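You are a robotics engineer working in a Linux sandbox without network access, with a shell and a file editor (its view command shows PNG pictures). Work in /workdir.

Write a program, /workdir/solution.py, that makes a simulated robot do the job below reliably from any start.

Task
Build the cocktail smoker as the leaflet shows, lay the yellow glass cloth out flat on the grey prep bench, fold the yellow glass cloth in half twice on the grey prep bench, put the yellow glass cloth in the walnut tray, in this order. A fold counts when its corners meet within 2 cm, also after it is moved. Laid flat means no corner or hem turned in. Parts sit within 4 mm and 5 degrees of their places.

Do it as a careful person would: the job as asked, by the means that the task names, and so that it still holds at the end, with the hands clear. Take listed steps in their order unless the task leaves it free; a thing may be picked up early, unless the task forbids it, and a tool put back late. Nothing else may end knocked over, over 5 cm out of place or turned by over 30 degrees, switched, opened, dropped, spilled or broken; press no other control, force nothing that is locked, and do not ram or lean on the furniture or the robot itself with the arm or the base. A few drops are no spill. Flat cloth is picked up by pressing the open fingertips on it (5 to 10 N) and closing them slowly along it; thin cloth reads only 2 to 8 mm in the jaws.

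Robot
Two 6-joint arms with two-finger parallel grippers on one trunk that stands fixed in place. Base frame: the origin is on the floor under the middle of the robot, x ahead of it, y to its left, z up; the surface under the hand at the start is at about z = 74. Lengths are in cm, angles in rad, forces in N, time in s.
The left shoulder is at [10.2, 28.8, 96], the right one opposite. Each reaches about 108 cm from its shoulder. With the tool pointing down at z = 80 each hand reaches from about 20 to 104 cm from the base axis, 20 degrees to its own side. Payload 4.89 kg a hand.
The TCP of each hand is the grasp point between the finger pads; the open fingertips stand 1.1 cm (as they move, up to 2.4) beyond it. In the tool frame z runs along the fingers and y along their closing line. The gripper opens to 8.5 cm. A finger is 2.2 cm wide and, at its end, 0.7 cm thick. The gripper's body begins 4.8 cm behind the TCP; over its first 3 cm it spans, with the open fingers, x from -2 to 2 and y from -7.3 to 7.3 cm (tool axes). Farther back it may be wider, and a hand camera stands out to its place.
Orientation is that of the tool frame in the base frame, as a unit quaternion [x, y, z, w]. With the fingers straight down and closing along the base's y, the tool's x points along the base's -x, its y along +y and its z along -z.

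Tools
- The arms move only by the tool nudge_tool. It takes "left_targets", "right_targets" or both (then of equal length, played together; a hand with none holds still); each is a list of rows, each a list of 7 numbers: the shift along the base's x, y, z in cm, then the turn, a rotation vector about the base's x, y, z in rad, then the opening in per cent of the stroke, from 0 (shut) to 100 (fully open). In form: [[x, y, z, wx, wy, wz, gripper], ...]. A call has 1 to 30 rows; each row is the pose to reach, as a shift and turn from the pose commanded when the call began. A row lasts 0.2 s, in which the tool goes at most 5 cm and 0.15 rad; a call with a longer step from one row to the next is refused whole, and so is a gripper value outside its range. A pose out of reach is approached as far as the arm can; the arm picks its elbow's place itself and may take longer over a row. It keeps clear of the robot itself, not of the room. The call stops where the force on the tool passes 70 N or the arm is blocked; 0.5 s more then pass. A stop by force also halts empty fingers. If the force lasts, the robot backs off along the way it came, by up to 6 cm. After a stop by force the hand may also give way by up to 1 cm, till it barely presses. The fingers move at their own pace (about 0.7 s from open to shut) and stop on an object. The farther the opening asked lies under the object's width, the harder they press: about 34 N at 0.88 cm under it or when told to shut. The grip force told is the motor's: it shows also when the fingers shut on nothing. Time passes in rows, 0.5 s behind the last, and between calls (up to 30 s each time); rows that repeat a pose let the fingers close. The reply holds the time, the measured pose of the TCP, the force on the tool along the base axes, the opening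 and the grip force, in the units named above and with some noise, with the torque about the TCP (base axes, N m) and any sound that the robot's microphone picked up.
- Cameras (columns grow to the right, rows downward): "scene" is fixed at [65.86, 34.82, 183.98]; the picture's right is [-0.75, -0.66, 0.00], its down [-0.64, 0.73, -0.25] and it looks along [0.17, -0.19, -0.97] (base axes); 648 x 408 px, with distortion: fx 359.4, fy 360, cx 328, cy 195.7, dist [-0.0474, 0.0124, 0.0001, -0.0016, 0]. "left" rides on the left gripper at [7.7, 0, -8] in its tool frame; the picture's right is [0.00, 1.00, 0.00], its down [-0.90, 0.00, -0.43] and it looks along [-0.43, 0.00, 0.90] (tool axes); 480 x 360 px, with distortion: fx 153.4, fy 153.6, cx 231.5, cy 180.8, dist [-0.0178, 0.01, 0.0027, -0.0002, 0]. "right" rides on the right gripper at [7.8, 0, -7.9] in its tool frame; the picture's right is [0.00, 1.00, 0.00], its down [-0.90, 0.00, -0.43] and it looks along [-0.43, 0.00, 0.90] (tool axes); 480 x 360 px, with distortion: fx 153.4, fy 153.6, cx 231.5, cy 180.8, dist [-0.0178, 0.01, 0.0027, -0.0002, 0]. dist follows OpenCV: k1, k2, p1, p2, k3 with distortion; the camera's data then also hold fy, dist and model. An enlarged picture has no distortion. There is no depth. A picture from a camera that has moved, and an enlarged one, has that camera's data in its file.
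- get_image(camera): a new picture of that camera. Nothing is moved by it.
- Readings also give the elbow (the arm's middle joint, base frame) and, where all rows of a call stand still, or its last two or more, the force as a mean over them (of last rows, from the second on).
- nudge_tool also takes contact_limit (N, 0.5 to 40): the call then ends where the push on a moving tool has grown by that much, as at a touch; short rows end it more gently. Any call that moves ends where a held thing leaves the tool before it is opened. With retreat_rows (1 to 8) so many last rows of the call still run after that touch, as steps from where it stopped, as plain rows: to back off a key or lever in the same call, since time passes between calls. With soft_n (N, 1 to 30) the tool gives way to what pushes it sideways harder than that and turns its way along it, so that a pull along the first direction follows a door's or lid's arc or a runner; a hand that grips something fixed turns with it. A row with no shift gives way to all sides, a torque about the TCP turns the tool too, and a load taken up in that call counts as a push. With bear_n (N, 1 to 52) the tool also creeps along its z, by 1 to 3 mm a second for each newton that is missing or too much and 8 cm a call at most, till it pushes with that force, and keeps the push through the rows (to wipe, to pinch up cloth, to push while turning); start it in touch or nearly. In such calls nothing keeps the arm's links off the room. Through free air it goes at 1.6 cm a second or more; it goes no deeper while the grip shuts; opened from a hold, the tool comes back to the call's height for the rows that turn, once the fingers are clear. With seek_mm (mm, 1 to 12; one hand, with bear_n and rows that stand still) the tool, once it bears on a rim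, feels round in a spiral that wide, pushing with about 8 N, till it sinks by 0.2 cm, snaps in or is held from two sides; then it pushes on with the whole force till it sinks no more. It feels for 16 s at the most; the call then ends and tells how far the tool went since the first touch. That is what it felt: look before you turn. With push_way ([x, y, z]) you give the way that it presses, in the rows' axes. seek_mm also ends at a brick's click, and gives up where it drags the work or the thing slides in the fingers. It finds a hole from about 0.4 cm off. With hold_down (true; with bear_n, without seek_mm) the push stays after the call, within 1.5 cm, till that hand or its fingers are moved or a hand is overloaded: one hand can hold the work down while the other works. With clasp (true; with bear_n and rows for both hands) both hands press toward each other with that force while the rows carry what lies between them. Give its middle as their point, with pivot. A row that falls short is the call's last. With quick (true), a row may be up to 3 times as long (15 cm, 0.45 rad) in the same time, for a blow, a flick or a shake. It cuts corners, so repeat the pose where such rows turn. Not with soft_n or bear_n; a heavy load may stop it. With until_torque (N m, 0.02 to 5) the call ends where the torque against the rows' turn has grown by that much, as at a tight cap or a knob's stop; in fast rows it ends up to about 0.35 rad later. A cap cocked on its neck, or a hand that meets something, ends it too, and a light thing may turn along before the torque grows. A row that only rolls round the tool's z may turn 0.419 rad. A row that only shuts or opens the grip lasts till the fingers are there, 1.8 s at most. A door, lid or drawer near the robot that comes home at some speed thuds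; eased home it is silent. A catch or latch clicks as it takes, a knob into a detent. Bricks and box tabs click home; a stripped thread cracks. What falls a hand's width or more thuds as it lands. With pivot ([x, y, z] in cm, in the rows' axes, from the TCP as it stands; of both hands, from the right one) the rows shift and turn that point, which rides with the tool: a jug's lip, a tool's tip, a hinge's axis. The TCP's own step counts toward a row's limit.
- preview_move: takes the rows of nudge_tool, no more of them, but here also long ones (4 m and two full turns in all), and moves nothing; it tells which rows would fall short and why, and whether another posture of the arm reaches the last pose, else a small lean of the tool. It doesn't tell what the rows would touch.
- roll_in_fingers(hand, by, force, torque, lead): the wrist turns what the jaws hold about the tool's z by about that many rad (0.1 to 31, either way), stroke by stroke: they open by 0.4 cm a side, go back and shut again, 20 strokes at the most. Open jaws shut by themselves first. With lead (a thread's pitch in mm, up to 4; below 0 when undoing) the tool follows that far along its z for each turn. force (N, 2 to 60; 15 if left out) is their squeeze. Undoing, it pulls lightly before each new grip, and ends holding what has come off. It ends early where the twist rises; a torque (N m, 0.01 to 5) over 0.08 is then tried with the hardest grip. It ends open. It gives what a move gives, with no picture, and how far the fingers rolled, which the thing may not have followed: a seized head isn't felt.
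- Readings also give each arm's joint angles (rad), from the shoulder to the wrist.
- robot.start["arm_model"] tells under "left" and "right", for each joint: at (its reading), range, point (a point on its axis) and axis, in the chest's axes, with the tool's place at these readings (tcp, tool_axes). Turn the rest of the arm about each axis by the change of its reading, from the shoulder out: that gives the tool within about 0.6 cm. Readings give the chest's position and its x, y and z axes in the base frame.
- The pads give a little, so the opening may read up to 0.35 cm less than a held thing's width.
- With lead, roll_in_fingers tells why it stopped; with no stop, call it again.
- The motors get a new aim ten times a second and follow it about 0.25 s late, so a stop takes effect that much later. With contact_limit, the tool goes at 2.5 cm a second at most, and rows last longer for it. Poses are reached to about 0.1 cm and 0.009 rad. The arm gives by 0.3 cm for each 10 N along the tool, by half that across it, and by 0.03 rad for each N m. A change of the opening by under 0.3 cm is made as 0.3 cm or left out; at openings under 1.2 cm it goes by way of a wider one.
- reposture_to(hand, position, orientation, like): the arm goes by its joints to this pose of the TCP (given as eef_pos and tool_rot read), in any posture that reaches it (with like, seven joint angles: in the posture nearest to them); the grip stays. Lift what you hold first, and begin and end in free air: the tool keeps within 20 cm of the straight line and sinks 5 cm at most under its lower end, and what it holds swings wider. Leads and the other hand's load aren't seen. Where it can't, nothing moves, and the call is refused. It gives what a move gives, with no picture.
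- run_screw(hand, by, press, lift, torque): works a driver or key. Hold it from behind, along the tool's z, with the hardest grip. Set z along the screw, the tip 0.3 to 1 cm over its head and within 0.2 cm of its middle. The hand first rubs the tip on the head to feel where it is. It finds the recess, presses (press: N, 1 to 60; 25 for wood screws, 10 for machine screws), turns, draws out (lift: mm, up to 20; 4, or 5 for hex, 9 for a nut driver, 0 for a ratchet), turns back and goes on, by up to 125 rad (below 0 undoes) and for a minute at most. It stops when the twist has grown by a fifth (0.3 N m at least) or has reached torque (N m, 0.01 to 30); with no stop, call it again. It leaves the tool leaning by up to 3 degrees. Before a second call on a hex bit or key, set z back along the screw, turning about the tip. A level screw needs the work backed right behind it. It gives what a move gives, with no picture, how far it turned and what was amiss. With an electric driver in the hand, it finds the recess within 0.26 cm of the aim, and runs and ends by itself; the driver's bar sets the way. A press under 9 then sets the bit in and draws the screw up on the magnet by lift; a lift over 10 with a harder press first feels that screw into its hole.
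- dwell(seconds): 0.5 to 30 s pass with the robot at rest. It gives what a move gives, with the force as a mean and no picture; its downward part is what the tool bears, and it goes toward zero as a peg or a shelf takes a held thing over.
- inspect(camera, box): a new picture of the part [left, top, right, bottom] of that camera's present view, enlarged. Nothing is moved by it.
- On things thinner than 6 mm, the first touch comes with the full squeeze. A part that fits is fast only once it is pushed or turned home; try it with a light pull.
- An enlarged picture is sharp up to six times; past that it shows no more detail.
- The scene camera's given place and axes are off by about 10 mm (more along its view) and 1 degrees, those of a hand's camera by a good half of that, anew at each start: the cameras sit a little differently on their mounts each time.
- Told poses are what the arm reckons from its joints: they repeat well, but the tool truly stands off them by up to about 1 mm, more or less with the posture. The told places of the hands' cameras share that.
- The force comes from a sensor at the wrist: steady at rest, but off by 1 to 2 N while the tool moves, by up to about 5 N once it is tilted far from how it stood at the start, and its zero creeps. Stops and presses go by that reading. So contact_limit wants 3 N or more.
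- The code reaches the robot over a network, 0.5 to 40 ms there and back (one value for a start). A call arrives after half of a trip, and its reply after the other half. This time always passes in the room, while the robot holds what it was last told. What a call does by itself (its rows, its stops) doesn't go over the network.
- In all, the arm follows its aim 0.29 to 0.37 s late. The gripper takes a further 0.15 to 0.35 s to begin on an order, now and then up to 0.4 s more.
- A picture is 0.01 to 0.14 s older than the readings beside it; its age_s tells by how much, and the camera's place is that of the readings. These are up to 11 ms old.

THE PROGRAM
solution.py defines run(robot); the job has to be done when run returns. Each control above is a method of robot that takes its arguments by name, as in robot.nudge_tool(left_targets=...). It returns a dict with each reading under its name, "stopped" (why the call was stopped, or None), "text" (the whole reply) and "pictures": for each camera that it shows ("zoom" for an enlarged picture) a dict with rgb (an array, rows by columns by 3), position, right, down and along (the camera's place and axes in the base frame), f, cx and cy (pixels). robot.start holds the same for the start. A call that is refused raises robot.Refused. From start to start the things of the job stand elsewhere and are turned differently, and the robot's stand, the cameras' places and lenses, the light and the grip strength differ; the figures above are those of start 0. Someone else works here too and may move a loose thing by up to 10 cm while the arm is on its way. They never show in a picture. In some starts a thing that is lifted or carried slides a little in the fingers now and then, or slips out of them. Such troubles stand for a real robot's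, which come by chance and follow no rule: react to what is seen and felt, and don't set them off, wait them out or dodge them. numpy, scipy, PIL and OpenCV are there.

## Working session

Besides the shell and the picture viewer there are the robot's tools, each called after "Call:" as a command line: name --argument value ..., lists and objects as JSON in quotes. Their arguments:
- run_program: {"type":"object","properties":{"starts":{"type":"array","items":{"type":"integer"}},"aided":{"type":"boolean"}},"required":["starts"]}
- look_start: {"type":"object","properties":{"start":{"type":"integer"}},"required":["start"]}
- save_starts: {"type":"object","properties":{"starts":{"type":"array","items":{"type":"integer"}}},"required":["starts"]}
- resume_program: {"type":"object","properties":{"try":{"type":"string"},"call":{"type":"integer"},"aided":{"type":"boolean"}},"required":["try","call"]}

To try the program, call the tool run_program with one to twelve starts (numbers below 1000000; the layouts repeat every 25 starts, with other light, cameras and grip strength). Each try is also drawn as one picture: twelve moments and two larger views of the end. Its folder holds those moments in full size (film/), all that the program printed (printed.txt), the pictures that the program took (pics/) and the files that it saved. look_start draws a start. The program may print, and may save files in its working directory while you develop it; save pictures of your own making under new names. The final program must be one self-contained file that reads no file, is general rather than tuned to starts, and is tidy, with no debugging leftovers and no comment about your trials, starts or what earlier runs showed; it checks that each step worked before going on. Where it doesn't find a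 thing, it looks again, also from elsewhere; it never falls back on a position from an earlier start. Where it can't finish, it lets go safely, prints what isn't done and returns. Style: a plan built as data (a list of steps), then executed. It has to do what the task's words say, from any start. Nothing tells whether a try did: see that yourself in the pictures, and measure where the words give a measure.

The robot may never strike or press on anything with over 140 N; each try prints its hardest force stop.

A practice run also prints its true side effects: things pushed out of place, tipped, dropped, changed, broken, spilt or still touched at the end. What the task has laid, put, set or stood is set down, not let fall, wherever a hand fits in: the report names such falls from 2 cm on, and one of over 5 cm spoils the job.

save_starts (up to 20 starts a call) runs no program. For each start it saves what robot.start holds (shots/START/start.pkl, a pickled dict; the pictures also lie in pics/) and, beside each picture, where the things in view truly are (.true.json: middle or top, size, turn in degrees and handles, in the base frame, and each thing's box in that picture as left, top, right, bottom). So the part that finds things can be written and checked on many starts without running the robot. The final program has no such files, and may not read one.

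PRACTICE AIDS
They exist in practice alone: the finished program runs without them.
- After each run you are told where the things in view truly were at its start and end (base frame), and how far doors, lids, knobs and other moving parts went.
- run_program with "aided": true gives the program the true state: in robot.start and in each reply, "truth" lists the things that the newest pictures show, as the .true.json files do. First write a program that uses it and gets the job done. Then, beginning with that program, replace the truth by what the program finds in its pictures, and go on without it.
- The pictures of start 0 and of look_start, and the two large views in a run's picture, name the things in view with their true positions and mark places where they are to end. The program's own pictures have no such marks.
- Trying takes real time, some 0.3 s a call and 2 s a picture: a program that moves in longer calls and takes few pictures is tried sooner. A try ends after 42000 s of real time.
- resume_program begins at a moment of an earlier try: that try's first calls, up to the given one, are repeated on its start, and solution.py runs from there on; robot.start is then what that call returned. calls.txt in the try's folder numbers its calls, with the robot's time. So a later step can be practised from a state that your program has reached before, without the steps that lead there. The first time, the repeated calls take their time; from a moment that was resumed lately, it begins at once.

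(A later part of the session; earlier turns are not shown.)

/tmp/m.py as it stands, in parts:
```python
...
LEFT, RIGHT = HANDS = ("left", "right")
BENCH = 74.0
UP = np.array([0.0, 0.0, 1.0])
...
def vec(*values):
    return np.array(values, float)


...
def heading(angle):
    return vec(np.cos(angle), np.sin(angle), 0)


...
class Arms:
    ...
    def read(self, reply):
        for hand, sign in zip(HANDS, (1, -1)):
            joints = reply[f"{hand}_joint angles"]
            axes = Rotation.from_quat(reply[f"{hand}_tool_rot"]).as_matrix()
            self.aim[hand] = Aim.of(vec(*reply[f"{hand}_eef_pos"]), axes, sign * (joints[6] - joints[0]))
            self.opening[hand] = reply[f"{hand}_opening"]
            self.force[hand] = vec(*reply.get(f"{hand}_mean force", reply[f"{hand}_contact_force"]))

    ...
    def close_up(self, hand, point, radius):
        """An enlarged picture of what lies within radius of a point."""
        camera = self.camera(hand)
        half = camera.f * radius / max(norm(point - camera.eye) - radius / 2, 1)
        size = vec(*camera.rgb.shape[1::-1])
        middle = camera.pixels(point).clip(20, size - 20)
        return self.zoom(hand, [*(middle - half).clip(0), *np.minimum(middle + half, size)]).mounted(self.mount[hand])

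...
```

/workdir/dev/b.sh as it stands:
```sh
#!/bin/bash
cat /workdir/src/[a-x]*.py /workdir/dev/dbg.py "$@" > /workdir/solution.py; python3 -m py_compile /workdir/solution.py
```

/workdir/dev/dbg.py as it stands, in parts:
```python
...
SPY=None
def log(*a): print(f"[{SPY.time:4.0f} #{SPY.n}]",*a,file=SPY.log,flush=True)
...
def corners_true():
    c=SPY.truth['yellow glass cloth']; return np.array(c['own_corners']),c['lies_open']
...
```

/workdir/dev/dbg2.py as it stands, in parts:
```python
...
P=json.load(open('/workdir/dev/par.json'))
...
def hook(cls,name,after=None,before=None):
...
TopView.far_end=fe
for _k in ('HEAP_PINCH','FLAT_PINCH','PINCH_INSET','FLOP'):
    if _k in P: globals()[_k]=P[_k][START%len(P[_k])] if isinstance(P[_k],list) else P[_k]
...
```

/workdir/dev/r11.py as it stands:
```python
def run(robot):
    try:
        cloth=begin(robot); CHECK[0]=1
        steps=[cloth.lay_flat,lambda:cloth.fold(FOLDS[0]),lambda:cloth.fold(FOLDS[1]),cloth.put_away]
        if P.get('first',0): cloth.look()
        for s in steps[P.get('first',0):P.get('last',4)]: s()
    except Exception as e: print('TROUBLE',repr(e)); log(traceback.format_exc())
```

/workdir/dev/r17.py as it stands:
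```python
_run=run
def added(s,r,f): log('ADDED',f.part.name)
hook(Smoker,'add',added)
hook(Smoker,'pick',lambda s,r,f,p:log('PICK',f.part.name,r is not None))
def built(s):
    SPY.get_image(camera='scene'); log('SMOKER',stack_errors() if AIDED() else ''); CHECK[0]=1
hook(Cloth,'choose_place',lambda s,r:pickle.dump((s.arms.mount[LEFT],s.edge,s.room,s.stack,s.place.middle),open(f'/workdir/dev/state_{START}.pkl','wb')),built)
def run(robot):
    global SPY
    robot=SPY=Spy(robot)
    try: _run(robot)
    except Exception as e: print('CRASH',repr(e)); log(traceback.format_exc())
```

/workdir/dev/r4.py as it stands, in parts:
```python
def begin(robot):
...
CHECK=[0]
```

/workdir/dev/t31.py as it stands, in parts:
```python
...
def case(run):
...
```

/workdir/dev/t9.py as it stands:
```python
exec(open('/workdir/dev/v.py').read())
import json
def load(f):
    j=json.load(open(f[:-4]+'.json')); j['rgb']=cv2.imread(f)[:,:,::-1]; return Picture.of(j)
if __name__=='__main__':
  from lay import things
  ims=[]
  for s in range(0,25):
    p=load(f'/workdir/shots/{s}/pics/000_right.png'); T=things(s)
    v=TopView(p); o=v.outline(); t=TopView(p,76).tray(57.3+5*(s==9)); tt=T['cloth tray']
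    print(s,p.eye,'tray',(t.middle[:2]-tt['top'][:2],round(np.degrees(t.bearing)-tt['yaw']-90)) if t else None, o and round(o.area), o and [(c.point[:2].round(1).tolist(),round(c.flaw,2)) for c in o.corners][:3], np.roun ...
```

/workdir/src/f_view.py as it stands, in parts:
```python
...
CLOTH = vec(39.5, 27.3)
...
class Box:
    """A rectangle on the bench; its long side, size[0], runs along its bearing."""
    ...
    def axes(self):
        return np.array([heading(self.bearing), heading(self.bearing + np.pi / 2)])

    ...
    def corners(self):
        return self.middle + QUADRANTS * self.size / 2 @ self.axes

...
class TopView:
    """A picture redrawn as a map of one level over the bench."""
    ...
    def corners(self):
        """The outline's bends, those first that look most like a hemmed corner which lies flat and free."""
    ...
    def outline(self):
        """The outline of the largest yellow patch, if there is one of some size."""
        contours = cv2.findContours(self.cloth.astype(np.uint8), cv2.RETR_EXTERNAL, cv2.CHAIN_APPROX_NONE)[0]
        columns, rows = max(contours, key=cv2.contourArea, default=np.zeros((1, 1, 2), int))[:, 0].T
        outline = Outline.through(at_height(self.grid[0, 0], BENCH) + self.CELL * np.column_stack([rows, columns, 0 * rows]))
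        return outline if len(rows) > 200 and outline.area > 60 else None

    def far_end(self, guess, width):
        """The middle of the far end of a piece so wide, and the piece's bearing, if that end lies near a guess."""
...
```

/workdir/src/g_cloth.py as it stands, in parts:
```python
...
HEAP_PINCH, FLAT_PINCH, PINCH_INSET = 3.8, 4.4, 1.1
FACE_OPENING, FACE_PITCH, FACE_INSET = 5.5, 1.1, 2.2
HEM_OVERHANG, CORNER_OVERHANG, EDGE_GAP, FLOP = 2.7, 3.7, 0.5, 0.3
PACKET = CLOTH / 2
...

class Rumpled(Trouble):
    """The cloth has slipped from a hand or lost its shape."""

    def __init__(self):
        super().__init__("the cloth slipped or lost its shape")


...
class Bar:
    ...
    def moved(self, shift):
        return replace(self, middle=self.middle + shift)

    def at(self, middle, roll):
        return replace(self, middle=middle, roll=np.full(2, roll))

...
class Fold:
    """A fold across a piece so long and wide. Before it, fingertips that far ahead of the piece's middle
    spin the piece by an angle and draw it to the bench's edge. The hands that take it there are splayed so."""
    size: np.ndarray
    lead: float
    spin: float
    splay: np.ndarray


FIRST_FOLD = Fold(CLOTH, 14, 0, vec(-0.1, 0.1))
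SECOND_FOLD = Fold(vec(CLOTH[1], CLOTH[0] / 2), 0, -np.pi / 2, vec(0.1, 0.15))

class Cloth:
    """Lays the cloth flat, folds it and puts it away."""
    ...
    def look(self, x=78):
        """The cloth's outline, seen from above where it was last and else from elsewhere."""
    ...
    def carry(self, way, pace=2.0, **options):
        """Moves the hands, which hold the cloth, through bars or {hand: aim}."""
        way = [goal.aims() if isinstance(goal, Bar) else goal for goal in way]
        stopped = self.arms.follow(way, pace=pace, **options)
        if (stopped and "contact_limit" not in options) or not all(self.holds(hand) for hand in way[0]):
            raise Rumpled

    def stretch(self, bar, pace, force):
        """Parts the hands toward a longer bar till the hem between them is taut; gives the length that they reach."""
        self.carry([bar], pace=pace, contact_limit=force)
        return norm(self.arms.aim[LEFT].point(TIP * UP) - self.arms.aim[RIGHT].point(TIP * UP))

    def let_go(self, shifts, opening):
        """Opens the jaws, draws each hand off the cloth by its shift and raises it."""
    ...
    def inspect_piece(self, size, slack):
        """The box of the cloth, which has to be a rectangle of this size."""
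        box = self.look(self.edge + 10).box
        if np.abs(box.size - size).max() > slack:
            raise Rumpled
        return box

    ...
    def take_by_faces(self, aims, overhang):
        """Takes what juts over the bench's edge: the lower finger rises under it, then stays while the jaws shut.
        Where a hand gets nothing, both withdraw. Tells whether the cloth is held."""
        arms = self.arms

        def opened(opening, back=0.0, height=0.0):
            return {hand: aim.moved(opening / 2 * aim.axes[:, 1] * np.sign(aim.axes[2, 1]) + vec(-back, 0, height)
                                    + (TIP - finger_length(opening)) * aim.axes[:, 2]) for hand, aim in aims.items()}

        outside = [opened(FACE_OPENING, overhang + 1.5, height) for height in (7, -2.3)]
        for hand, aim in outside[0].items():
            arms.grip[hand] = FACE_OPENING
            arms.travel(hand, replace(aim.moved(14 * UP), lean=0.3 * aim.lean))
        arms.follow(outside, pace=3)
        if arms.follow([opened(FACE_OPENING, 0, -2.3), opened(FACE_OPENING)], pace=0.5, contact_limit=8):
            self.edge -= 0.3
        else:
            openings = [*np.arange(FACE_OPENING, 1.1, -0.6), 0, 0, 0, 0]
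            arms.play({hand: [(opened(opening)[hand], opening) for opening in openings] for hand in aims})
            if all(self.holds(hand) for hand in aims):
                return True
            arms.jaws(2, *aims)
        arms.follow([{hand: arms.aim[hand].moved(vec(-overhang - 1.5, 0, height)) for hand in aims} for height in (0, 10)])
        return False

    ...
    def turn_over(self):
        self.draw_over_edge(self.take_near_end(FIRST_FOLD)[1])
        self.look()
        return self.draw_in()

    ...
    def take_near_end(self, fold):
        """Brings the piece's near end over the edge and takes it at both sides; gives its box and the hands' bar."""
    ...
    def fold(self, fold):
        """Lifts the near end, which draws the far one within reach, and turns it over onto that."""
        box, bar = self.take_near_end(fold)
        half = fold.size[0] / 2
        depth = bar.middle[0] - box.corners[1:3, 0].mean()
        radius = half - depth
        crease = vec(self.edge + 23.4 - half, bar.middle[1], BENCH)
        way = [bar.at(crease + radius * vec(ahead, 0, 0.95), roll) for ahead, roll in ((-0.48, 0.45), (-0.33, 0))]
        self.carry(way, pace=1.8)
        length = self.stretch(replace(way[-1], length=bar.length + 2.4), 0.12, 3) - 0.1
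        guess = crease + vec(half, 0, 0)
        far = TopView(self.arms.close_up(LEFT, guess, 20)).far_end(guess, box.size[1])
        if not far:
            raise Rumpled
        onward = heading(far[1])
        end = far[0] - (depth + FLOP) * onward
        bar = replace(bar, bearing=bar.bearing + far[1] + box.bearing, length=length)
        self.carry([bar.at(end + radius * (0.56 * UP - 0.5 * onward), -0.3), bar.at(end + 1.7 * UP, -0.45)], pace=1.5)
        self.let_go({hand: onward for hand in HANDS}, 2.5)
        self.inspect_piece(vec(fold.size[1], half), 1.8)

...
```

```bash
cd /workdir; cat > dev/r22.py <<'E'
def T4():
    SPY.get_image(camera='scene'); return corners_true()[0]
def fold2(s, fold):
        box, bar = s.take_near_end(fold)
        half = fold.size[0] / 2
        depth = bar.middle[0] - box.corners[1:3, 0].mean()
        radius = half - depth
        crease = vec(s.edge + 23.4 - half, bar.middle[1], BENCH)
        way=[bar.at(crease + radius * vec(ahead, 0, 0.95), roll) for ahead, roll in ((-0.48, 0.45), (-0.33, 0))]
        s.carry(way, 1.8)
        length = s.stretch(replace(way[-1], length=bar.length + 2.4), 0.12, 3) - 0.1
        log('X len',bar.length,length,'depth',depth)
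        b0=bar
        for n,(dy,path) in enumerate(P['ways']):
            guess = crease + vec(half, 0, 0)
            far = TopView(s.arms.close_up(LEFT, guess, 20)).far_end(guess, box.size[1])
            onward = heading(far[1])
            end = far[0] - (depth + FLOP) * onward + vec(0,dy,0)
            bar = replace(b0, bearing=b0.bearing + far[1] + box.bearing, length=length)
            A=T4(); out=[]
            W=[bar.at(end + radius * (h * UP + a * onward), r) for a,h,r in path]+[bar.at(end + 1.7 * UP, -0.45)]
            for w in W:
                s.carry([w], pace=1.5); out.append((T4()[3]-A[3])[:2].round(1).tolist())
            log('X',dy,path,'far',far[0][:2],round(far[1],3),'C3',(A[3]-far[0])[:2],'slide',out,s.arms.force[LEFT],s.arms.force[RIGHT])
            if n<len(P['ways'])-1:
                s.carry([bar.at(end + radius * (0.56 * UP - 0.5 * onward), -0.3),replace(way[-1],length=length).moved(vec(-0.5,0,0.3))],1.5)
        s.let_go({hand: onward for hand in HANDS}, 2.5)
        s.inspect_piece(vec(fold.size[1], half), 1.8)
Cloth.fold=fold2; hook(Cloth,'fold',folded)
E
cat > dev/par.json <<'E'
{"first":2,"last":3,"ways":[[0,[[-0.5,0.56,-0.3],[-0.25,0.35,-0.4]]],[0,[[-0.5,0.82,-0.2],[-0.15,0.5,-0.4]]],[0.8,[[-0.5,0.56,-0.3],[-0.25,0.35,-0.4]]],[0,[[-0.6,0.7,-0.2],[-0.1,0.6,-0.4]]],[0,[[-0.8,0.4,-0.3],[-0.4,0.2,-0.45]]],[0,[[-0.5,0.56,-0.3],[-0.25,0.35,-0.4]]]]}
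E
dev/b.sh dev/r4.py dev/dbg2.py dev/r11.py dev/r22.py
```

```text
(no output)
```

Call:
resume_program --try "067_start17" --call 282 --aided true

```text
start 17: the program ran to its end; ended at 698 s after 83 calls; force stops 0; side effects: none; picture: runs/068_start17/film.png
truly, at the start (base frame, cm): serving slate middle [65.4, 36.7, 75.1], turned -10.0 degrees; small rocks glass middle [88.7, 44.4, 78.7], turned 138.0 degrees; oak smoker top middle [92.3, 27.2, 77.0], turned -26.0 degrees; steel burner cup middle [84.0, 28.7, 76.2], turned 91.0 degrees; dark smoker lid middle [77.2, 28.2, 75.7], turned -27.0 degrees; yellow glass cloth middle [81.9, -1.3, 76.0], its own corners [[84.1, -10.0, 74.1], [72.7, -2.2, 74.4], [70.1, -5.6, 74.4], [95.0, 2.1, 74.1]], 34% lying open; grey prep bench top [96.8, 2.3, 74.0], turned -90.0 degrees; cloth tray top [76.7, -36.9, 74.6], turned -103.0 degrees; smoker board middle [86.8, 35.6, 74.4], turned -90.0 degrees; walnut tray middle [76.7, -36.9, 75.3], turned -103.0 degrees
truly, at the end (base frame, cm): serving slate middle [65.4, 36.7, 75.1], turned -10.0 degrees; small rocks glass middle [65.4, 36.7, 79.2], turned 137.0 degrees; oak smoker top middle [65.4, 36.7, 84.2], turned -27.0 degrees; dark smoker lid middle [65.5, 36.7, 87.3], turned -83.0 degrees; yellow glass cloth middle [74.6, 5.3, 74.4], its own corners [[81.3, -4.1, 75.0], [81.9, -3.7, 74.9], [81.9, -3.6, 74.7], [81.9, -3.1, 74.1]], 27% lying open; grey prep bench top [96.8, 2.3, 74.0], turned -90.0 degrees; cloth tray top [76.7, -36.9, 74.6], turned -103.0 degrees; walnut tray middle [76.7, -36.9, 75.3], turned -103.0 degrees; small white bowl middle [65.3, -62.2, 75.4], turned 180.0 degrees
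```

Call:
resume_program --try "067_start23" --call 270 --aided true

```text
start 23: the program ran to its end; ended at 674 s after 83 calls; force stops 0; side effects: none; picture: runs/069_start23/film.png
truly, at the start (base frame, cm): serving slate middle [65.5, 30.3, 75.1], turned -169.0 degrees; small rocks glass middle [86.2, 53.5, 77.8], turned -153.0 degrees; oak smoker top middle [94.1, 35.8, 77.0], turned 45.0 degrees; steel burner cup middle [83.2, 36.2, 76.2], turned -128.0 degrees; dark smoker lid middle [82.1, 29.1, 75.6], turned -133.0 degrees; yellow glass cloth middle [81.9, 3.7, 76.0], its own corners [[84.1, -5.0, 74.1], [72.7, 2.8, 74.4], [70.1, -0.6, 74.4], [95.0, 7.1, 74.1]], 34% lying open; grey prep bench top [96.8, 7.3, 74.0], turned -90.0 degrees; cloth tray top [74.6, -34.9, 74.6], turned -93.0 degrees; walnut tray middle [74.6, -34.9, 75.3], turned -93.0 degrees; smoker board middle [86.8, 39.8, 74.4], turned -90.0 degrees
truly, at the end (base frame, cm): serving slate middle [65.5, 30.3, 75.1], turned -169.0 degrees; small rocks glass middle [65.6, 30.2, 79.2], turned -155.0 degrees; oak smoker top middle [65.6, 30.1, 84.2], turned 45.0 degrees; dark smoker lid middle [65.7, 29.9, 87.3], turned 152.0 degrees; yellow glass cloth middle [74.6, -1.1, 74.4], its own corners [[80.9, -10.7, 74.7], [80.7, -10.7, 74.5], [80.9, -10.4, 74.4], [80.8, -10.1, 74.1]], 26% lying open; grey prep bench top [96.8, 7.3, 74.0], turned -90.0 degrees; cloth tray top [74.6, -34.9, 74.6], turned -93.0 degrees; walnut tray middle [74.6, -34.9, 75.3], turned -93.0 degrees; small white bowl middle [65.3, -57.2, 75.4], turned 180.0 degrees; cedar block middle [78.3, -64.2, 78.9], turned -90.0 degrees
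```

```bash
cd /workdir; grep -hE "\] X|FOLD|Error" runs/06[89]_start*/log.txt | cut -c1-220
```

```text
[ 625 #19] X len 15.154437996074078 15.730881065496686 depth 2.0549504078670253
[ 631 #22] X 0 [[-0.5, 0.56, -0.3], [-0.25, 0.35, -0.4]] far [81.48  4.79] 0.06 C3 [ 0.52 -8.49] slide [[0.0, 0.0], [0.1, 0.0], [1.3, 0.4]] [0.7 0.  2.4] [-1.9  1.   1.9]
[ 641 #26] X 0 [[-0.5, 0.82, -0.2], [-0.15, 0.5, -0.4]] far [81.27  5.24] 0.058 C3 [ 0.53 -8.84] slide [[0.0, 0.0], [0.0, 0.0], [0.1, 0.2]] [0.6 1.1 2.2] [-1.2  0.   3.1]
[ 650 #30] X 0.8 [[-0.5, 0.56, -0.3], [-0.25, 0.35, -0.4]] far [80.71  5.61] 0.074 C3 [ 0.69 -9.01] slide [[-0.1, 0.0], [-0.1, 0.0], [0.1, 0.0]] [ 0.5 -0.2  2.1] [-1.6  0.5  2.6]
[ 661 #34] X 0 [[-0.6, 0.7, -0.2], [-0.1, 0.6, -0.4]] far [80.88  5.59] 0.071 C3 [ 0.72 -8.99] slide [[0.0, 0.0], [0.0, 0.0], [0.0, 0.1]] [0.9 1.  2.7] [-1.5  1.6  1.3]
[ 671 #38] X 0 [[-0.8, 0.4, -0.3], [-0.4, 0.2, -0.45]] far [80.84  5.54] 0.058 C3 [ 0.56 -9.04] slide [[0.0, 0.0], [0.0, 0.0], [2.3, 0.8]] [1.1 0.5 2.1] [-2.   0.1  2.5]
[ 681 #42] X 0 [[-0.5, 0.56, -0.3], [-0.25, 0.35, -0.4]] far [80.73  5.93] 0.078 C3 [ 0.77 -9.13] slide [[-0.1, 0.0], [-0.1, -0.1], [0.4, 0.1]] [0.9 1.5 2.1] [-1.8  0.5  2.7]
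[ 698 #48] FOLD [ 0.  -0.5] [ 0.  -0.6] [-0.6 -1. ] z[0 1 2 3] 1.5 [20.28 14.  ]
[ 603 #19] X len 15.138074218021798 15.543777070631469 depth 1.9816289407439314
[ 609 #22] X 0 [[-0.5, 0.56, -0.3], [-0.25, 0.35, -0.4]] far [81.36 -1.26] 0.014 C3 [-0.06 -8.74] slide [[0.0, 0.0], [0.0, 0.0], [1.1, 0.4]] [ 0.   0.7 -0.9] [-0.4 -2.1  0.4]
[ 618 #26] X 0 [[-0.5, 0.82, -0.2], [-0.15, 0.5, -0.4]] far [80.95 -0.84] 0.028 C3 [ 0.15 -8.96] slide [[0.0, 0.0], [0.0, 0.0], [0.1, 0.0]] [ 1.   0.3 -0.6] [ 0.8 -1.6 -0.1]
[ 628 #30] X 0.8 [[-0.5, 0.56, -0.3], [-0.25, 0.35, -0.4]] far [80.78 -0.75] 0.026 C3 [ 0.12 -9.05] slide [[-0.1, 0.0], [-0.1, 0.0], [0.2, 0.0]] [ 0.3  0.7 -0.6] [-0.4 -2.4 -0.4]
[ 638 #34] X 0 [[-0.6, 0.7, -0.2], [-0.1, 0.6, -0.4]] far [81.06 -0.61] 0.024 C3 [ 0.14 -9.19] slide [[0.0, 0.0], [0.0, 0.0], [-0.1, -0.1]] [-0.1 -0.7  0.8] [ 0.5 -0.4  2.2]
[ 647 #38] X 0 [[-0.8, 0.4, -0.3], [-0.4, 0.2, -0.45]] far [80.75 -0.92] -0.012 C3 [-0.15 -9.18] slide [[0.0, 0.0], [0.0, 0.0], [1.6, 0.1]] [-0.2  0.4 -0.8] [-0.1 -1.8  0.4]
[ 657 #42] X 0 [[-0.5, 0.56, -0.3], [-0.25, 0.35, -0.4]] far [80.71 -0.89] -0.005 C3 [-0.11 -9.21] slide [[0.0, 0.0], [0.0, 0.0], [0.2, 0.0]] [ 0.2  0.4 -0.7] [-0.4 -2.3  0.3]
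[ 674 #48] FOLD [ 0.1 -0.3] [-0.1 -0.6] [ 0.1 -0.6] z[0 1 2 3] 0.9 [20.18 13.96]
```

```bash
cd /workdir; cat > dev/par.json <<'E'
{"first":2,"last":4,"ways":[[0.5,[[-0.5,0.82,-0.2],[-0.15,0.5,-0.4]]]]}
E
cp dev/par.json dev/parA.json; dev/b.sh dev/r4.py dev/dbg2.py dev/r11.py dev/r22.py
```

```text
(no output)
```

Call:
resume_program --try "067_start17" --call 282 --aided true

```text
start 17: the program ran to its end; ended at 730 s after 65 calls; force stops 0; side effects: none; picture: runs/070_start17/film.png
truly, at the start (base frame, cm): serving slate middle [65.4, 36.7, 75.1], turned -10.0 degrees; small rocks glass middle [88.7, 44.4, 78.7], turned 138.0 degrees; oak smoker top middle [92.3, 27.2, 77.0], turned -26.0 degrees; steel burner cup middle [84.0, 28.7, 76.2], turned 91.0 degrees; dark smoker lid middle [77.2, 28.2, 75.7], turned -27.0 degrees; yellow glass cloth middle [81.9, -1.3, 76.0], its own corners [[84.1, -10.0, 74.1], [72.7, -2.2, 74.4], [70.1, -5.6, 74.4], [95.0, 2.1, 74.1]], 34% lying open; grey prep bench top [96.8, 2.3, 74.0], turned -90.0 degrees; cloth tray top [76.7, -36.9, 74.6], turned -103.0 degrees; smoker board middle [86.8, 35.6, 74.4], turned -90.0 degrees; walnut tray middle [76.7, -36.9, 75.3], turned -103.0 degrees
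truly, at the end (base frame, cm): serving slate middle [65.4, 36.7, 75.1], turned -10.0 degrees; small rocks glass middle [65.4, 36.7, 79.2], turned 137.0 degrees; oak smoker top middle [65.4, 36.7, 84.2], turned -27.0 degrees; dark smoker lid middle [65.5, 36.7, 87.3], turned -83.0 degrees; yellow glass cloth middle [76.8, -35.7, 74.9], its own corners [[66.5, -40.0, 75.6], [66.5, -41.0, 75.4], [66.6, -40.4, 75.2], [67.1, -40.9, 74.7]], 27% lying open; grey prep bench top [96.8, 2.3, 74.0], turned -90.0 degrees; cloth tray top [76.7, -36.9, 74.6], turned -103.0 degrees; walnut tray middle [76.7, -36.9, 75.3], turned -103.0 degrees; smoker board middle [86.8, 35.5, 74.4], turned -90.0 degrees; red t-shirt middle [107.9, -38.2, 78.2], its own corners (two of the hem, then the upper outer ends) [[95.6, -38.4, 74.4], [109.4, -36.2, 74.1], [98.7, -50.8, 74.2], [100.6, -32.1, 74.1]], the middle of its top edge [120.8, -41.2, 74.4], 13% lying open; small white bowl middle [65.3, -62.2, 75.4], turned 180.0 degrees; cedar block middle [78.3, -69.2, 78.9], turned -90.0 degrees
```

Call:
resume_program --try "067_start23" --call 270 --aided true

```text
start 23: the program ran to its end; ended at 705 s after 65 calls; force stops 0; side effects: none; picture: runs/071_start23/film.png
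truly, at the start (base frame, cm): serving slate middle [65.5, 30.3, 75.1], turned -169.0 degrees; small rocks glass middle [86.2, 53.5, 77.8], turned -153.0 degrees; oak smoker top middle [94.1, 35.8, 77.0], turned 45.0 degrees; steel burner cup middle [83.2, 36.2, 76.2], turned -128.0 degrees; dark smoker lid middle [82.1, 29.1, 75.6], turned -133.0 degrees; yellow glass cloth middle [81.9, 3.7, 76.0], its own corners [[84.1, -5.0, 74.1], [72.7, 2.8, 74.4], [70.1, -0.6, 74.4], [95.0, 7.1, 74.1]], 34% lying open; grey prep bench top [96.8, 7.3, 74.0], turned -90.0 degrees; cloth tray top [74.6, -34.9, 74.6], turned -93.0 degrees; walnut tray middle [74.6, -34.9, 75.3], turned -93.0 degrees; smoker board middle [86.8, 39.8, 74.4], turned -90.0 degrees
truly, at the end (base frame, cm): serving slate middle [65.5, 30.3, 75.1], turned -169.0 degrees; small rocks glass middle [65.6, 30.2, 79.2], turned -155.0 degrees; oak smoker top middle [65.6, 30.1, 84.2], turned 45.0 degrees; dark smoker lid middle [65.7, 29.9, 87.3], turned 152.0 degrees; yellow glass cloth middle [74.2, -34.5, 75.0], its own corners [[64.7, -40.5, 75.8], [64.8, -40.7, 75.5], [64.8, -40.8, 75.3], [65.1, -41.2, 74.7]], 27% lying open; grey prep bench top [96.8, 7.3, 74.0], turned -90.0 degrees; cloth tray top [74.6, -34.9, 74.6], turned -93.0 degrees; walnut tray middle [74.6, -34.9, 75.3], turned -93.0 degrees; small white bowl middle [65.3, -57.2, 75.4], turned 180.0 degrees; cedar block middle [78.3, -64.2, 78.9], turned -90.0 degrees; smoker board middle [86.8, 39.8, 74.4], turned -90.0 degrees; red t-shirt middle [107.9, -33.2, 78.2], its own corners (two of the hem, then the upper outer ends) [[95.6, -33.4, 74.4], [109.4, -31.2, 74.1], [98.7, -45.8, 74.2], [100.6, -27.1, 74.1]], the middle of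 its top edge [120.8, -36.2, 74.4], 13% lying open; folded red t-shirt middle [91.4, -66.5, 76.9], turned -89.0 degrees
```

Call:
resume_program --try "067_start6" --call 285 --aided true

```text
start 6: the program ran to its end; ended at 731 s after 65 calls; force stops 0; side effects: none; picture: runs/072_start6/film.png
truly, at the start (base frame, cm): serving slate middle [65.1, 29.4, 75.1], turned 158.0 degrees; small rocks glass middle [94.0, 46.1, 78.4], turned 126.0 degrees; oak smoker top middle [90.8, 28.7, 77.0], turned -131.0 degrees; steel burner cup middle [82.8, 42.3, 76.2], turned 160.0 degrees; dark smoker lid middle [79.0, 29.3, 75.9], turned 24.0 degrees; yellow glass cloth middle [81.9, -1.3, 76.0], its own corners [[84.1, -10.0, 74.1], [72.7, -2.2, 74.4], [70.1, -5.6, 74.4], [95.0, 2.1, 74.1]], 34% lying open; grey prep bench top [96.8, 2.3, 74.0], turned -90.0 degrees; cloth tray top [76.7, -34.6, 74.6], turned -86.0 degrees; walnut tray middle [76.7, -34.6, 75.3], turned -86.0 degrees; smoker board middle [84.8, 36.4, 74.4], turned -99.0 degrees
truly, at the end (base frame, cm): serving slate middle [65.1, 29.4, 75.1], turned 158.0 degrees; small rocks glass middle [65.2, 29.3, 79.2], turned 125.0 degrees; oak smoker top middle [65.2, 29.3, 84.2], turned -133.0 degrees; dark smoker lid middle [65.2, 29.1, 87.3], turned 53.0 degrees; yellow glass cloth middle [75.5, -35.4, 75.0], its own corners [[67.5, -42.7, 75.4], [67.0, -42.7, 75.2], [66.9, -42.6, 75.1], [67.0, -42.7, 74.7]], 26% lying open; grey prep bench top [96.8, 2.3, 74.0], turned -90.0 degrees; cloth tray top [76.7, -34.6, 74.6], turned -86.0 degrees; walnut tray middle [76.7, -34.6, 75.3], turned -86.0 degrees; smoker board middle [84.8, 36.4, 74.4], turned -99.0 degrees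; red t-shirt middle [107.9, -38.2, 78.2], its own corners (two of the hem, then the upper outer ends) [[95.6, -38.4, 74.4], [109.4, -36.2, 74.1], [98.7, -50.8, 74.2], [100.6, -32.1, 74.1]], the middle of its top edge [120.8, -41.2, 74.4], 13% lying open; small white bowl middle [65.3, -62.2, 75.4], turned 180.0 degrees; cedar block middle [78.3, -69.2, 78.9], turned -90.0 degrees
```

```bash
cd /workdir; grep -hE "\] X|FOLD|Error|STOWED" runs/07[012]_start*/log.txt | cut -c1-220
```

```text
[ 626 #19] X len 15.19163590328253 15.927286362228463 depth 1.9733893236225484
[ 632 #22] X 0.5 [[-0.5, 0.82, -0.2], [-0.15, 0.5, -0.4]] far [81.38  4.4 ] 0.044 C3 [ 0.42 -8.4 ] slide [[0.1, 0.0], [0.1, 0.0], [0.2, 0.3]] [1.  1.1 2.4] [-1.   1.1  2.4]
[ 649 #28] FOLD [-0.4 -0.9] [ 0.7 -1.3] [-0.1 -1.6] z[0 1 2 3] 1.8 [20.44 13.88]
[ 730 #51] STOWED [-0.5  0.5] [-0.6 -0.1] [-0.6  0.9] z[0 1 2 3] 1.4
[ 602 #19] X len 15.124588193416704 15.543885047379526 depth 2.10103121374528
[ 608 #22] X 0.5 [[-0.5, 0.82, -0.2], [-0.15, 0.5, -0.4]] far [81.49 -1.43] 0.006 C3 [-0.09 -8.67] slide [[0.0, 0.0], [0.0, 0.0], [0.3, 0.0]] [ 0.3  0.3 -0.5] [-0.2 -3.2  0.7]
[ 626 #28] FOLD [-0.1 -0.5] [ 0.1 -0.8] [ 0.1 -0.9] z[0 1 2 3] 1.1 [20.22 14.02]
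[ 705 #51] STOWED [-0.3  0.4] [-0.3  0.5] [-0.4  0.7] z[0 1 2 3] 1.4
[ 626 #19] X len 15.252749434860496 15.517134883123942 depth 2.1238959621134086
[ 632 #22] X 0.5 [[-0.5, 0.82, -0.2], [-0.15, 0.5, -0.4]] far [80.81 -1.75] 0.016 C3 [-0.01 -8.85] slide [[-0.1, 0.0], [-0.1, 0.0], [0.0, 0.1]] [-1.4  0.   1.9] [0.9 0.  1.3]
[ 650 #28] FOLD [ 0.1 -0.7] [ 0.5 -0.8] [ 0.9 -0.3] z[0 1 2 3] 1.1 [19.96 13.81]
[ 731 #51] STOWED [-0.1  0.1] [0. 0.] [0.5 0. ] z[0 1 2 3] 0.9
```

```bash
cd /workdir; cat > dev/t33.py <<'E'
exec(open('/workdir/dev/t31.py').read().split("if __name__=='__main__':\n    ims=[];lab")[0])
np.set_printoptions(precision=2,suppress=True,linewidth=200)
for run in sys.argv[1:]:
    try: c=case(run)
    except Exception as e: print(run,e); continue
    if not c: continue
    a,pre,b,far,pa,pb=c; box=a.outline.box; w=box.size[1]
    guess=vec(56.85+5*run.endswith('t9')+23.4,box.middle[1],74)
    f=b.far_end(guess,w)
    if not f: print(run,'none'); continue
    F=Box(f[0],f[1],vec(1,1)); rim=(b.outline.rim-f[0])@F.axes.T+[0,w/2]; C=(far[2:]-f[0])@F.axes.T+[0,w/2]
    tip=rim[np.argmax((rim[:,0]-rim[:,1])*(rim[:,0]>-3))]
    s=rim[(rim[:,1]<4)&(rim[:,0]<-4.5)&(rim[:,0]>-7)]
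    ra=(a.outline.rim-box.corners[3])@box.axes.T; ta=ra[np.argmax(ra[:,0]-ra[:,1])]
    print(run.ljust(12),f'w {w:.2f} b {f[1]:.3f} C2',C[0],f'z{far[2,2]-74.1:.1f}','C3',C[1],'tip',tip,f'side {np.median(s[:,1]):.2f}','pre tip',ta)
E
python3 dev/t33.py 067_start{17,21,23,6,0,12,19,24,9} 059_start{7,11,13,15,16,18,22}
```

```text
067_start17  w 19.67 b 0.023 C2 [-0.42  1.47] z1.7 C3 [0.08 1.46] tip [ 0.4  -0.66] side 0.18 pre tip [-0.14  0.22]
067_start21  w 19.66 b 0.025 C2 [-0.2  0.5] z1.4 C3 [0.11 0.89] tip [ 0.44 -1.12] side 0.04 pre tip [-0.03 -0.31]
067_start23  w 19.72 b 0.021 C2 [-0.47  0.93] z1.6 C3 [-0.16  1.22] tip [ 0.67 -1.3 ] side -0.09 pre tip [ 0.13 -0.14]
067_start6   w 19.74 b 0.051 C2 [-0.05  0.54] z0.9 C3 [-0.22  1.14] tip [ 0.48 -0.69] side -0.07 pre tip [ 0.16 -0.1 ]
067_start0   w 19.53 b 0.024 C2 [ 0.38 -0.01] z0.6 C3 [ 0.08 -0.  ] tip [ 0.23 -0.23] side -0.41 pre tip [-0.01  0.02]
067_start12  w 19.68 b 0.005 C2 [0.11 0.16] z0.7 C3 [-0.29  0.26] tip [ 0.36 -0.52] side -0.61 pre tip [0.01 0.05]
067_start19  w 19.75 b -0.014 C2 [0.15 0.1 ] z0.6 C3 [-0.55  0.09] tip [ 0.49 -0.29] side -0.53 pre tip [0.1  0.04]
067_start24  w 19.65 b -0.005 C2 [ 0.09 -0.03] z0.6 C3 [-0.21  0.17] tip [ 0.35 -0.5 ] side -0.60 pre tip [0.08 0.03]
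067_start9   w 19.72 b 0.018 C2 [-0.07 -0.09] z0.7 C3 [ 0.03 -0.09] tip [ 0.18 -0.53] side -0.19 pre tip [-0.11 -0.09]
059_start7   w 19.71 b -0.007 C2 [-0.02  0.15] z0.8 C3 [0.08 0.25] tip [ 0.25 -0.41] side -0.64 pre tip [-0.18  0.03]
059_start11  w 19.73 b 0.006 C2 [-0.2  0.3] z0.7 C3 [-0.3   0.41] tip [ 0.14 -0.64] side -0.24 pre tip [0.1  0.07]
059_start13  w 19.58 b 0.007 C2 [-1.14  0.31] z1.6 C3 [-0.04 -0.  ] tip [-0.02 -1.65] side -0.60 pre tip [-0.37  0.17]
059_start15  w 19.68 b 0.010 C2 [-0.69  0.13] z0.7 C3 [0.01 0.12] tip [-0.41 -0.52] side -0.47 pre tip [-0.37  0.09]
059_start16 none
059_start18  w 19.56 b -0.014 C2 [-0.48  1.35] z1.7 C3 [0.14 0.05] tip [ 0.46 -0.74] side -0.38 pre tip [-0.22  0.37]
059_start22  w 15.97 b -0.042 C2 [-1.59 -3.88] z1.2 C3 [-0.51 -3.33] tip [-0.35 -4.49] side -4.72 pre tip [-0.29 -0.44]
```

```bash
cd /workdir; python3 - <<'E'
p='src/g_cloth.py'; s=open(p).read()
s=s.replace('''HEM_OVERHANG, CORNER_OVERHANG, EDGE_GAP, FLOP = 2.7, 3.7, 0.5, 0.3''','''HEM_OVERHANG, CORNER_OVERHANG, EDGE_GAP = 2.7, 3.7, 0.5''')
s=s.replace('''

class Rumpled(Trouble):''','''# How far beyond the crease and how high, as shares of the flap's length, and how rolled the hands go in a fold
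LIFTING_WAY = ((-0.48, 0.95, 0.45), (-0.33, 0.95, 0))
FOLDING_WAY = ((0.5, 0.82, -0.2), (0.85, 0.5, -0.4))


class Rumpled(Trouble):''')
s=s.replace('''    spin the piece by an angle and draw it to the bench's edge. The hands that take it there are splayed so."""
    size: np.ndarray
    lead: float
    spin: float
    splay: np.ndarray


FIRST_FOLD = Fold(CLOTH, 14, 0, vec(-0.1, 0.1))
SECOND_FOLD = Fold(vec(CLOTH[1], CLOTH[0] / 2), 0, -np.pi / 2, vec(0.1, 0.15))''','''    spin the piece by an angle and draw it to the bench's edge. The hands that take it there are splayed so;
    they let go off the mark by allowance, for the flap's fall and for the bulge of an earlier crease."""
    size: np.ndarray
    lead: float
    spin: float
    splay: np.ndarray
    allowance: np.ndarray


FIRST_FOLD = Fold(CLOTH, 14, 0, vec(-0.1, 0.1), vec(-0.4, -0.1, 0))
SECOND_FOLD = Fold(vec(CLOTH[1], CLOTH[0] / 2), 0, -np.pi / 2, vec(0.1, 0.15), vec(-0.45, 0.65, 0))''')
a=s.index('        radius = half - depth\n'); b=s.index('        self.let_go({hand: onward for hand in HANDS}, 2.5)')
s=s[:a]+'''        flap = half - depth
        crease = vec(self.edge + 23.4 - half, bar.middle[1], BENCH)
        way = [bar.at(crease + flap * vec(ahead, 0, height), roll) for ahead, height, roll in LIFTING_WAY]
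        self.carry(way, pace=1.8)
        length = self.stretch(replace(way[-1], length=bar.length + 2.4), 0.12, 3) - 0.1
        guess = crease + vec(half, 0, 0)
        far = TopView(self.arms.close_up(LEFT, guess, 20)).far_end(guess, box.size[1])
        if not far:
            raise Rumpled
        onward = heading(far[1])
        crease = far[0] - half * onward + fold.allowance
        bar = replace(bar, bearing=bar.bearing + far[1] + box.bearing, length=length)
        way = [bar.at(crease + flap * (ahead * onward + height * UP), roll) for ahead, height, roll in FOLDING_WAY]
        self.carry([*way, bar.at(crease + flap * onward + 1.7 * UP, -0.45)], pace=1.5)
'''+s[b:]
open(p,'w').write(s)
E
sed -i "s/'HEAP_PINCH','FLAT_PINCH','PINCH_INSET','FLOP'/'HEAP_PINCH','FLAT_PINCH','PINCH_INSET'/" dev/r17.py
sed -n '/def fold/,/inspect_piece(vec/p' src/g_cloth.py; awk '$2>345 && $2<412' runs/067_start3/calls.txt | cut -c1-100; grep -n -A12 "time: 37[0-9]" runs/067_start3/printed.txt | head; ls runs/067_start3 runs/067_start3/film
```

```text
    def fold(self, fold):
        """Lifts the near end, which draws the far one within reach, and turns it over onto that."""
        box, bar = self.take_near_end(fold)
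        half = fold.size[0] / 2
        depth = bar.middle[0] - box.corners[1:3, 0].mean()
        flap = half - depth
        crease = vec(self.edge + 23.4 - half, bar.middle[1], BENCH)
        way = [bar.at(crease + flap * vec(ahead, 0, height), roll) for ahead, height, roll in LIFTING_WAY]
        self.carry(way, pace=1.8)
        length = self.stretch(replace(way[-1], length=bar.length + 2.4), 0.12, 3) - 0.1
        guess = crease + vec(half, 0, 0)
        far = TopView(self.arms.close_up(LEFT, guess, 20)).far_end(guess, box.size[1])
        if not far:
            raise Rumpled
        onward = heading(far[1])
        crease = far[0] - half * onward + fold.allowance
        bar = replace(bar, bearing=bar.bearing + far[1] + box.bearing, length=length)
        way = [bar.at(crease + flap * (ahead * onward + height * UP), roll) for ahead, height, roll in FOLDING_WAY]
        self.carry([*way, bar.at(crease + flap * onward + 1.7 * UP, -0.45)], pace=1.5)
        self.let_go({hand: onward for hand in HANDS}, 2.5)
        self.inspect_piece(vec(fold.size[1], half), 1.8)
202 346.1 s nudge_tool
203 347.8 s nudge_tool
204 350.6 s nudge_tool
205 350.7 s inspect
206 355.2 s nudge_tool
207 360.1 s nudge_tool
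208 363.1 s nudge_tool
209 366.8 s nudge_tool
210 370.5 s nudge_tool
211 371.8 s nudge_tool
212 376.3 s nudge_tool
213 378.1 s nudge_tool
214 380.6 s nudge_tool
215 381.6 s nudge_tool
216 386.7 s nudge_tool
217 393.4 s nudge_tool
218 394.4 s nudge_tool
219 396.3 s nudge_tool
220 398.4 s nudge_tool
221 399.8 s nudge_tool
222 404.1 s nudge_tool
223 405.7 s nudge_tool
224 409.4 s nudge_tool
225 409.4 s inspect
runs/067_start3:
calls.txt
film
film.png
log.txt
pics
printed.txt
solution.py

runs/067_start3/film:
00_0s.png
01_69s.png
02_124s.png
03_206s.png
04_313s.png
05_464s.png
06_602s.png
07_759s.png
08_883s.png
09_1004s.png
10_1128s.png
11_1280s.png
```

```bash
cd /workdir; SC=1.6 python3 dev/tv.py 3 067_start3:3,4 067_start21:3,4 067_start17:3,4; cat dev/r16.py
```

```text
def run(robot):
    try:
        cloth=begin(robot); arms=cloth.arms; CHECK[0]=1
        if START in P['heap']:
            cloth.look(); cloth.park(LEFT); cloth.take_corner(RIGHT,cloth.view.corners,3.8); m=cloth.place.middle
            cloth.carry([{RIGHT:touching(RIGHT,m+vec(*o),0)} for o in ((-8,-8,15),(-3,-5,45),(0,0,30),(3,-3,15),(-3,2,6),(-4,-4,2))],3)
            cloth.let_go({RIGHT:np.zeros(3)},3)
        for k in range(5):
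            try:
                cloth.look()
                if cloth.draw_in().area>0.8*CLOTH.prod() or k==4: break
                cloth.spread()
            except Rumpled: cloth.put_down()
    except Exception as e: log('RAISE',repr(e)); log(traceback.format_exc())
```

View /workdir/view/a.png

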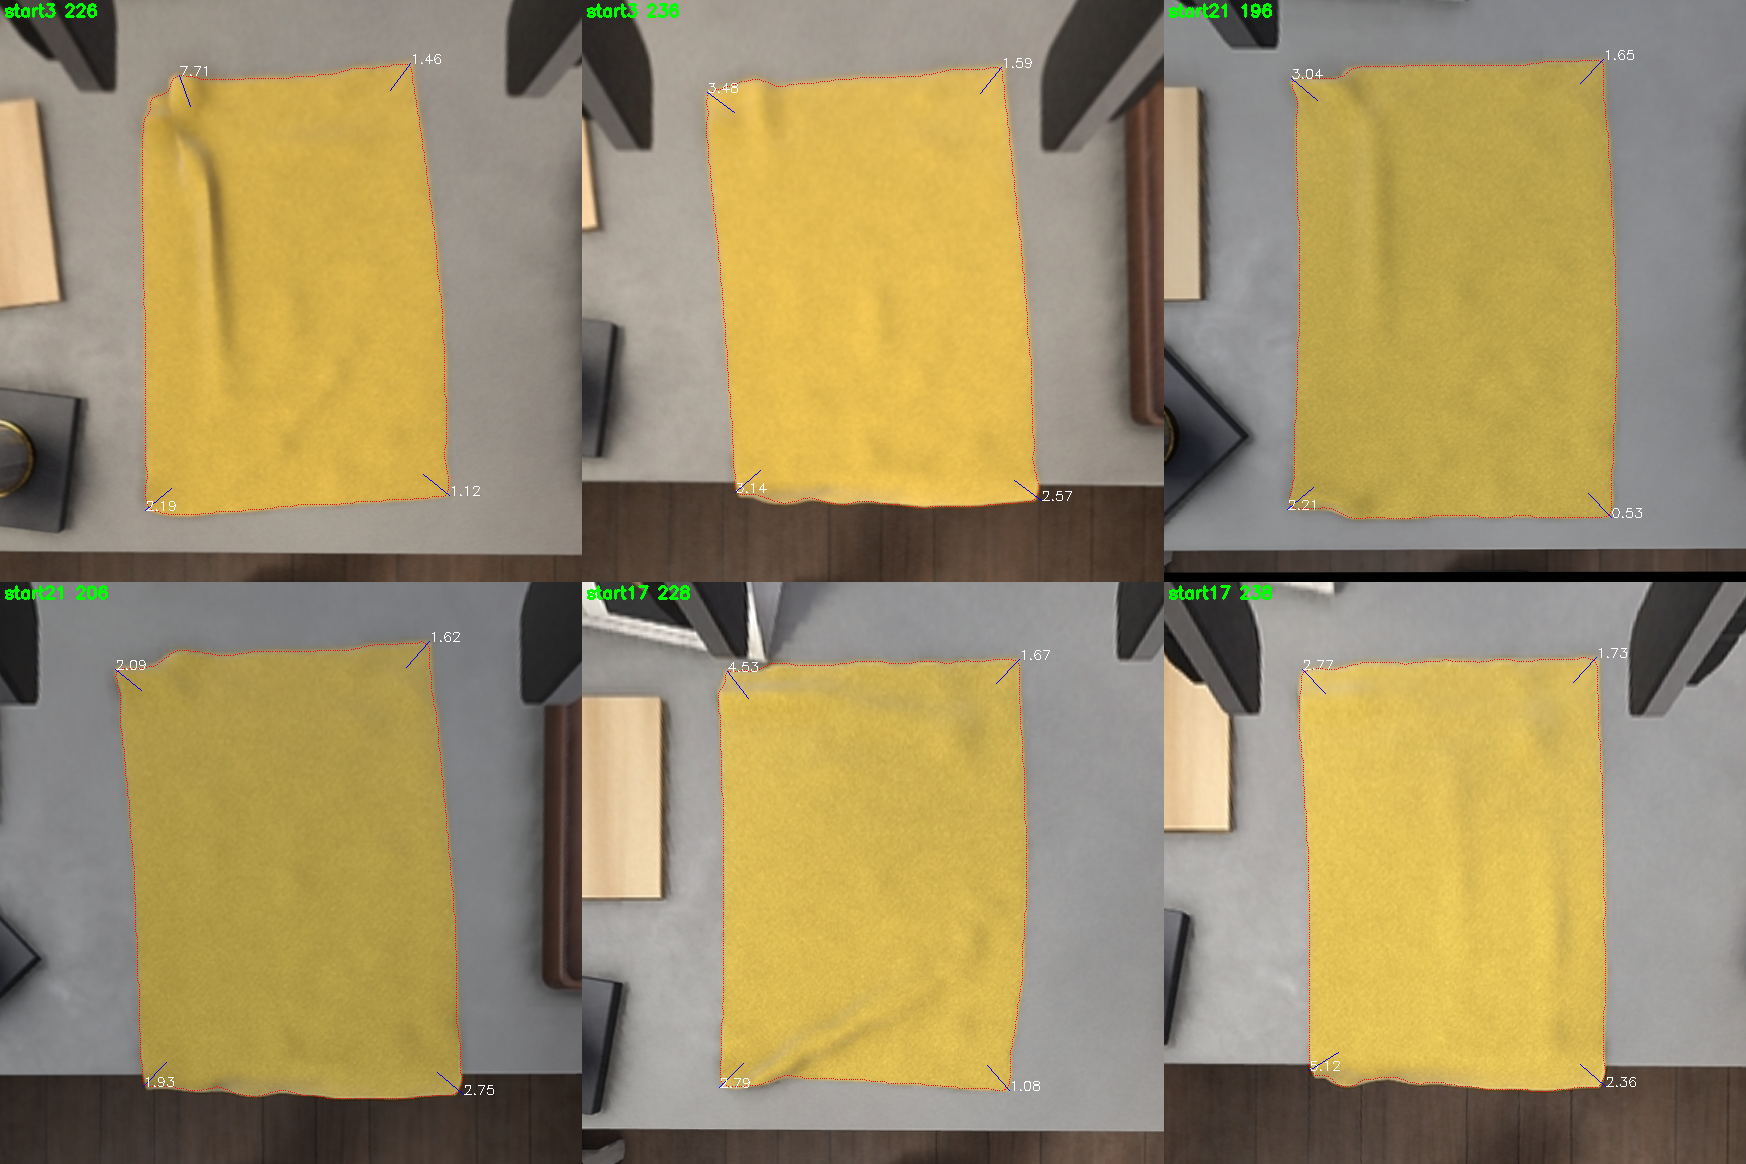

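```bash
cd /workdir; python3 - <<'E'
p='src/g_cloth.py'; s=open(p).read()
s=s.replace("FACE_OPENING, FACE_PITCH, FACE_INSET = 5.5, 1.1, 2.2","FACE_OPENING, FACE_PITCH, FACE_INSET, DROOP = 6.6, 1.1, 2.2, 3.4")
s=s.replace("for height in (7, -2.3)]","for height in (7, -DROOP)]").replace("opened(FACE_OPENING, 0, -2.3)","opened(FACE_OPENING, 0, -DROOP)")
open(p,'w').write(s)
E
cat > dev/r23.py <<'E'
def run(robot):
    try:
        cloth=begin(robot); CHECK[0]=1
        cloth.look(); cloth.turn_over()
    except Exception as e: print('TROUBLE',repr(e)); log(traceback.format_exc())
E
echo '{"verbose":1}' > dev/par.json; dev/b.sh dev/r4.py dev/dbg2.py dev/r23.py; awk '$2>325 && $2<336' runs/067_start3/calls.txt
```

```text
194 328.0 s nudge_tool
195 332.8 s nudge_tool
196 332.9 s inspect
197 334.6 s nudge_tool
```

Call:
resume_program --try "067_start3" --call 195 --aided true

```text
start 3: the program ran to its end; ended at 439 s after 45 calls; force stops 0; side effects: none; picture: runs/073_start3/film.png
truly, at the start (base frame, cm): serving slate middle [65.5, 27.3, 75.1], turned -97.0 degrees; small rocks glass middle [96.6, 39.6, 78.4], turned 5.0 degrees; oak smoker top middle [95.0, 26.7, 77.0], turned -162.0 degrees; steel burner cup middle [81.0, 44.5, 75.4], turned -129.0 degrees; dark smoker lid middle [82.3, 34.0, 75.9], turned -13.0 degrees; yellow glass cloth middle [81.9, -1.2, 76.0], its own corners [[84.1, -10.0, 74.1], [72.7, -2.1, 74.4], [70.1, -5.6, 74.4], [95.0, 2.2, 74.1]], 34% lying open; grey prep bench top [96.8, 2.3, 74.0], turned -90.0 degrees; cloth tray top [77.9, -37.1, 74.6], turned -88.0 degrees; smoker board middle [87.0, 33.0, 74.4], turned -83.0 degrees
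truly, at the end (base frame, cm): serving slate middle [65.5, 27.3, 75.1], turned -97.0 degrees; small rocks glass middle [65.4, 27.2, 79.2], turned 6.0 degrees; oak smoker top middle [65.5, 27.2, 84.2], turned -162.0 degrees; dark smoker lid middle [65.5, 27.3, 87.3], turned -22.0 degrees; yellow glass cloth middle [82.0, -2.6, 74.1], its own corners [[61.8, -15.6, 74.1], [101.3, -16.8, 74.4], [100.6, 10.5, 75.9], [62.9, 11.5, 74.1]], 99% lying open; grey prep bench top [96.8, 2.3, 74.0], turned -90.0 degrees; cloth tray top [77.9, -37.1, 74.6], turned -88.0 degrees; walnut tray middle [77.9, -37.1, 75.3], turned -88.0 degrees; small white bowl middle [65.3, -62.2, 75.4], turned 180.0 degrees; smoker board middle [87.0, 33.0, 74.4], turned -83.0 degrees
```

```bash
cd /workdir; cut -c1-250 runs/073_start3/log.txt
```

```text
[ 336 #2] look area 1007 box [80.2   1.79] 0.06 [38.48 26.3 ] m2.09 [([62.0, -12.5], 1.1), ([100.7, -8.8], 1.5), ([60.5, 14.6], 2.0), ([99.6, 11.5], 7.0)] TRUE ([[101.3, -8.8, 74.1], [62.1, -12.3, 74.1], [60.7, 14.7, 74.1], [97.8, 15.0, 74.1]], 0.94)
[ 336 #2] AREA 1007
[ 336 #2] SHOVE [-6.96 -5.63] -0.06
[ 354 #10] look area 1029 box [73.8  -2.39] 0.06 [38.19 27.08] m1.79 [([93.9, -13.9], 1.5), ([55.2, -17.6], 2.5), ([91.5, 12.5], 2.8), ([55.9, 10.0], 3.5)] TRUE ([[94.6, -13.8, 74.1], [55.4, -17.1, 73.6], [55.9, 9.6, 71.2], [91.6, 13.0, 74.3]], 0.97)
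[ 354 #10] EDGE [3.1 1.4] 2.2 [[92.0, 11.9], [53.6, 9.5], [55.3, -16.7], [93.7, -14.3]] [[55.4, -17.1, 73.6], [55.9, 9.6, 71.2], [91.6, 13.0, 74.3], [94.6, -13.8, 74.1]]
[ 374 #15] FACES True [0.29, 0.14] [-39.3  -2.9   0.6] [-38.5  23.8   0.2] [-2.8 26.9  0.2] [39.4, 35.8, 27.0, 26.7, 45.3, 47.1]
[ 418 #30] look area 1072 box [76.91 -2.74] -0.04 [39.33 27.24] m0.35 [([56.6, -15.5], 1.1), ([96.3, -17.0], 1.3), ([58.0, 11.6], 1.3), ([97.0, 10.2], 3.0)] TRUE ([[56.9, -15.6, 74.1], [96.5, -16.8, 74.4], [96.0, 10.4, 75.9], [58.0, 11.6, 74.1]], 1.0
[ 418 #30] SHOVE [5. 0.] 0
[ 439 #38] look area 1066 box [81.62 -2.8 ] -0.04 [38.94 27.33] m0.45 [([62.8, 11.4], 1.1), ([61.7, -15.5], 1.2), ([100.9, -17.3], 2.3), ([101.7, 10.2], 3.1)] TRUE ([[61.8, -15.6, 74.1], [101.3, -16.8, 74.4], [100.6, 10.5, 75.9], [62.9, 11.5, 74.1]],
[ 439 #38] AREA 1066
[ 439 #38] TURNED 1066 m0.45 [ 0.  -1.7 -0.2  0.1 -1.2 -0.3] z[0.  0.3 1.8 0. ]
```

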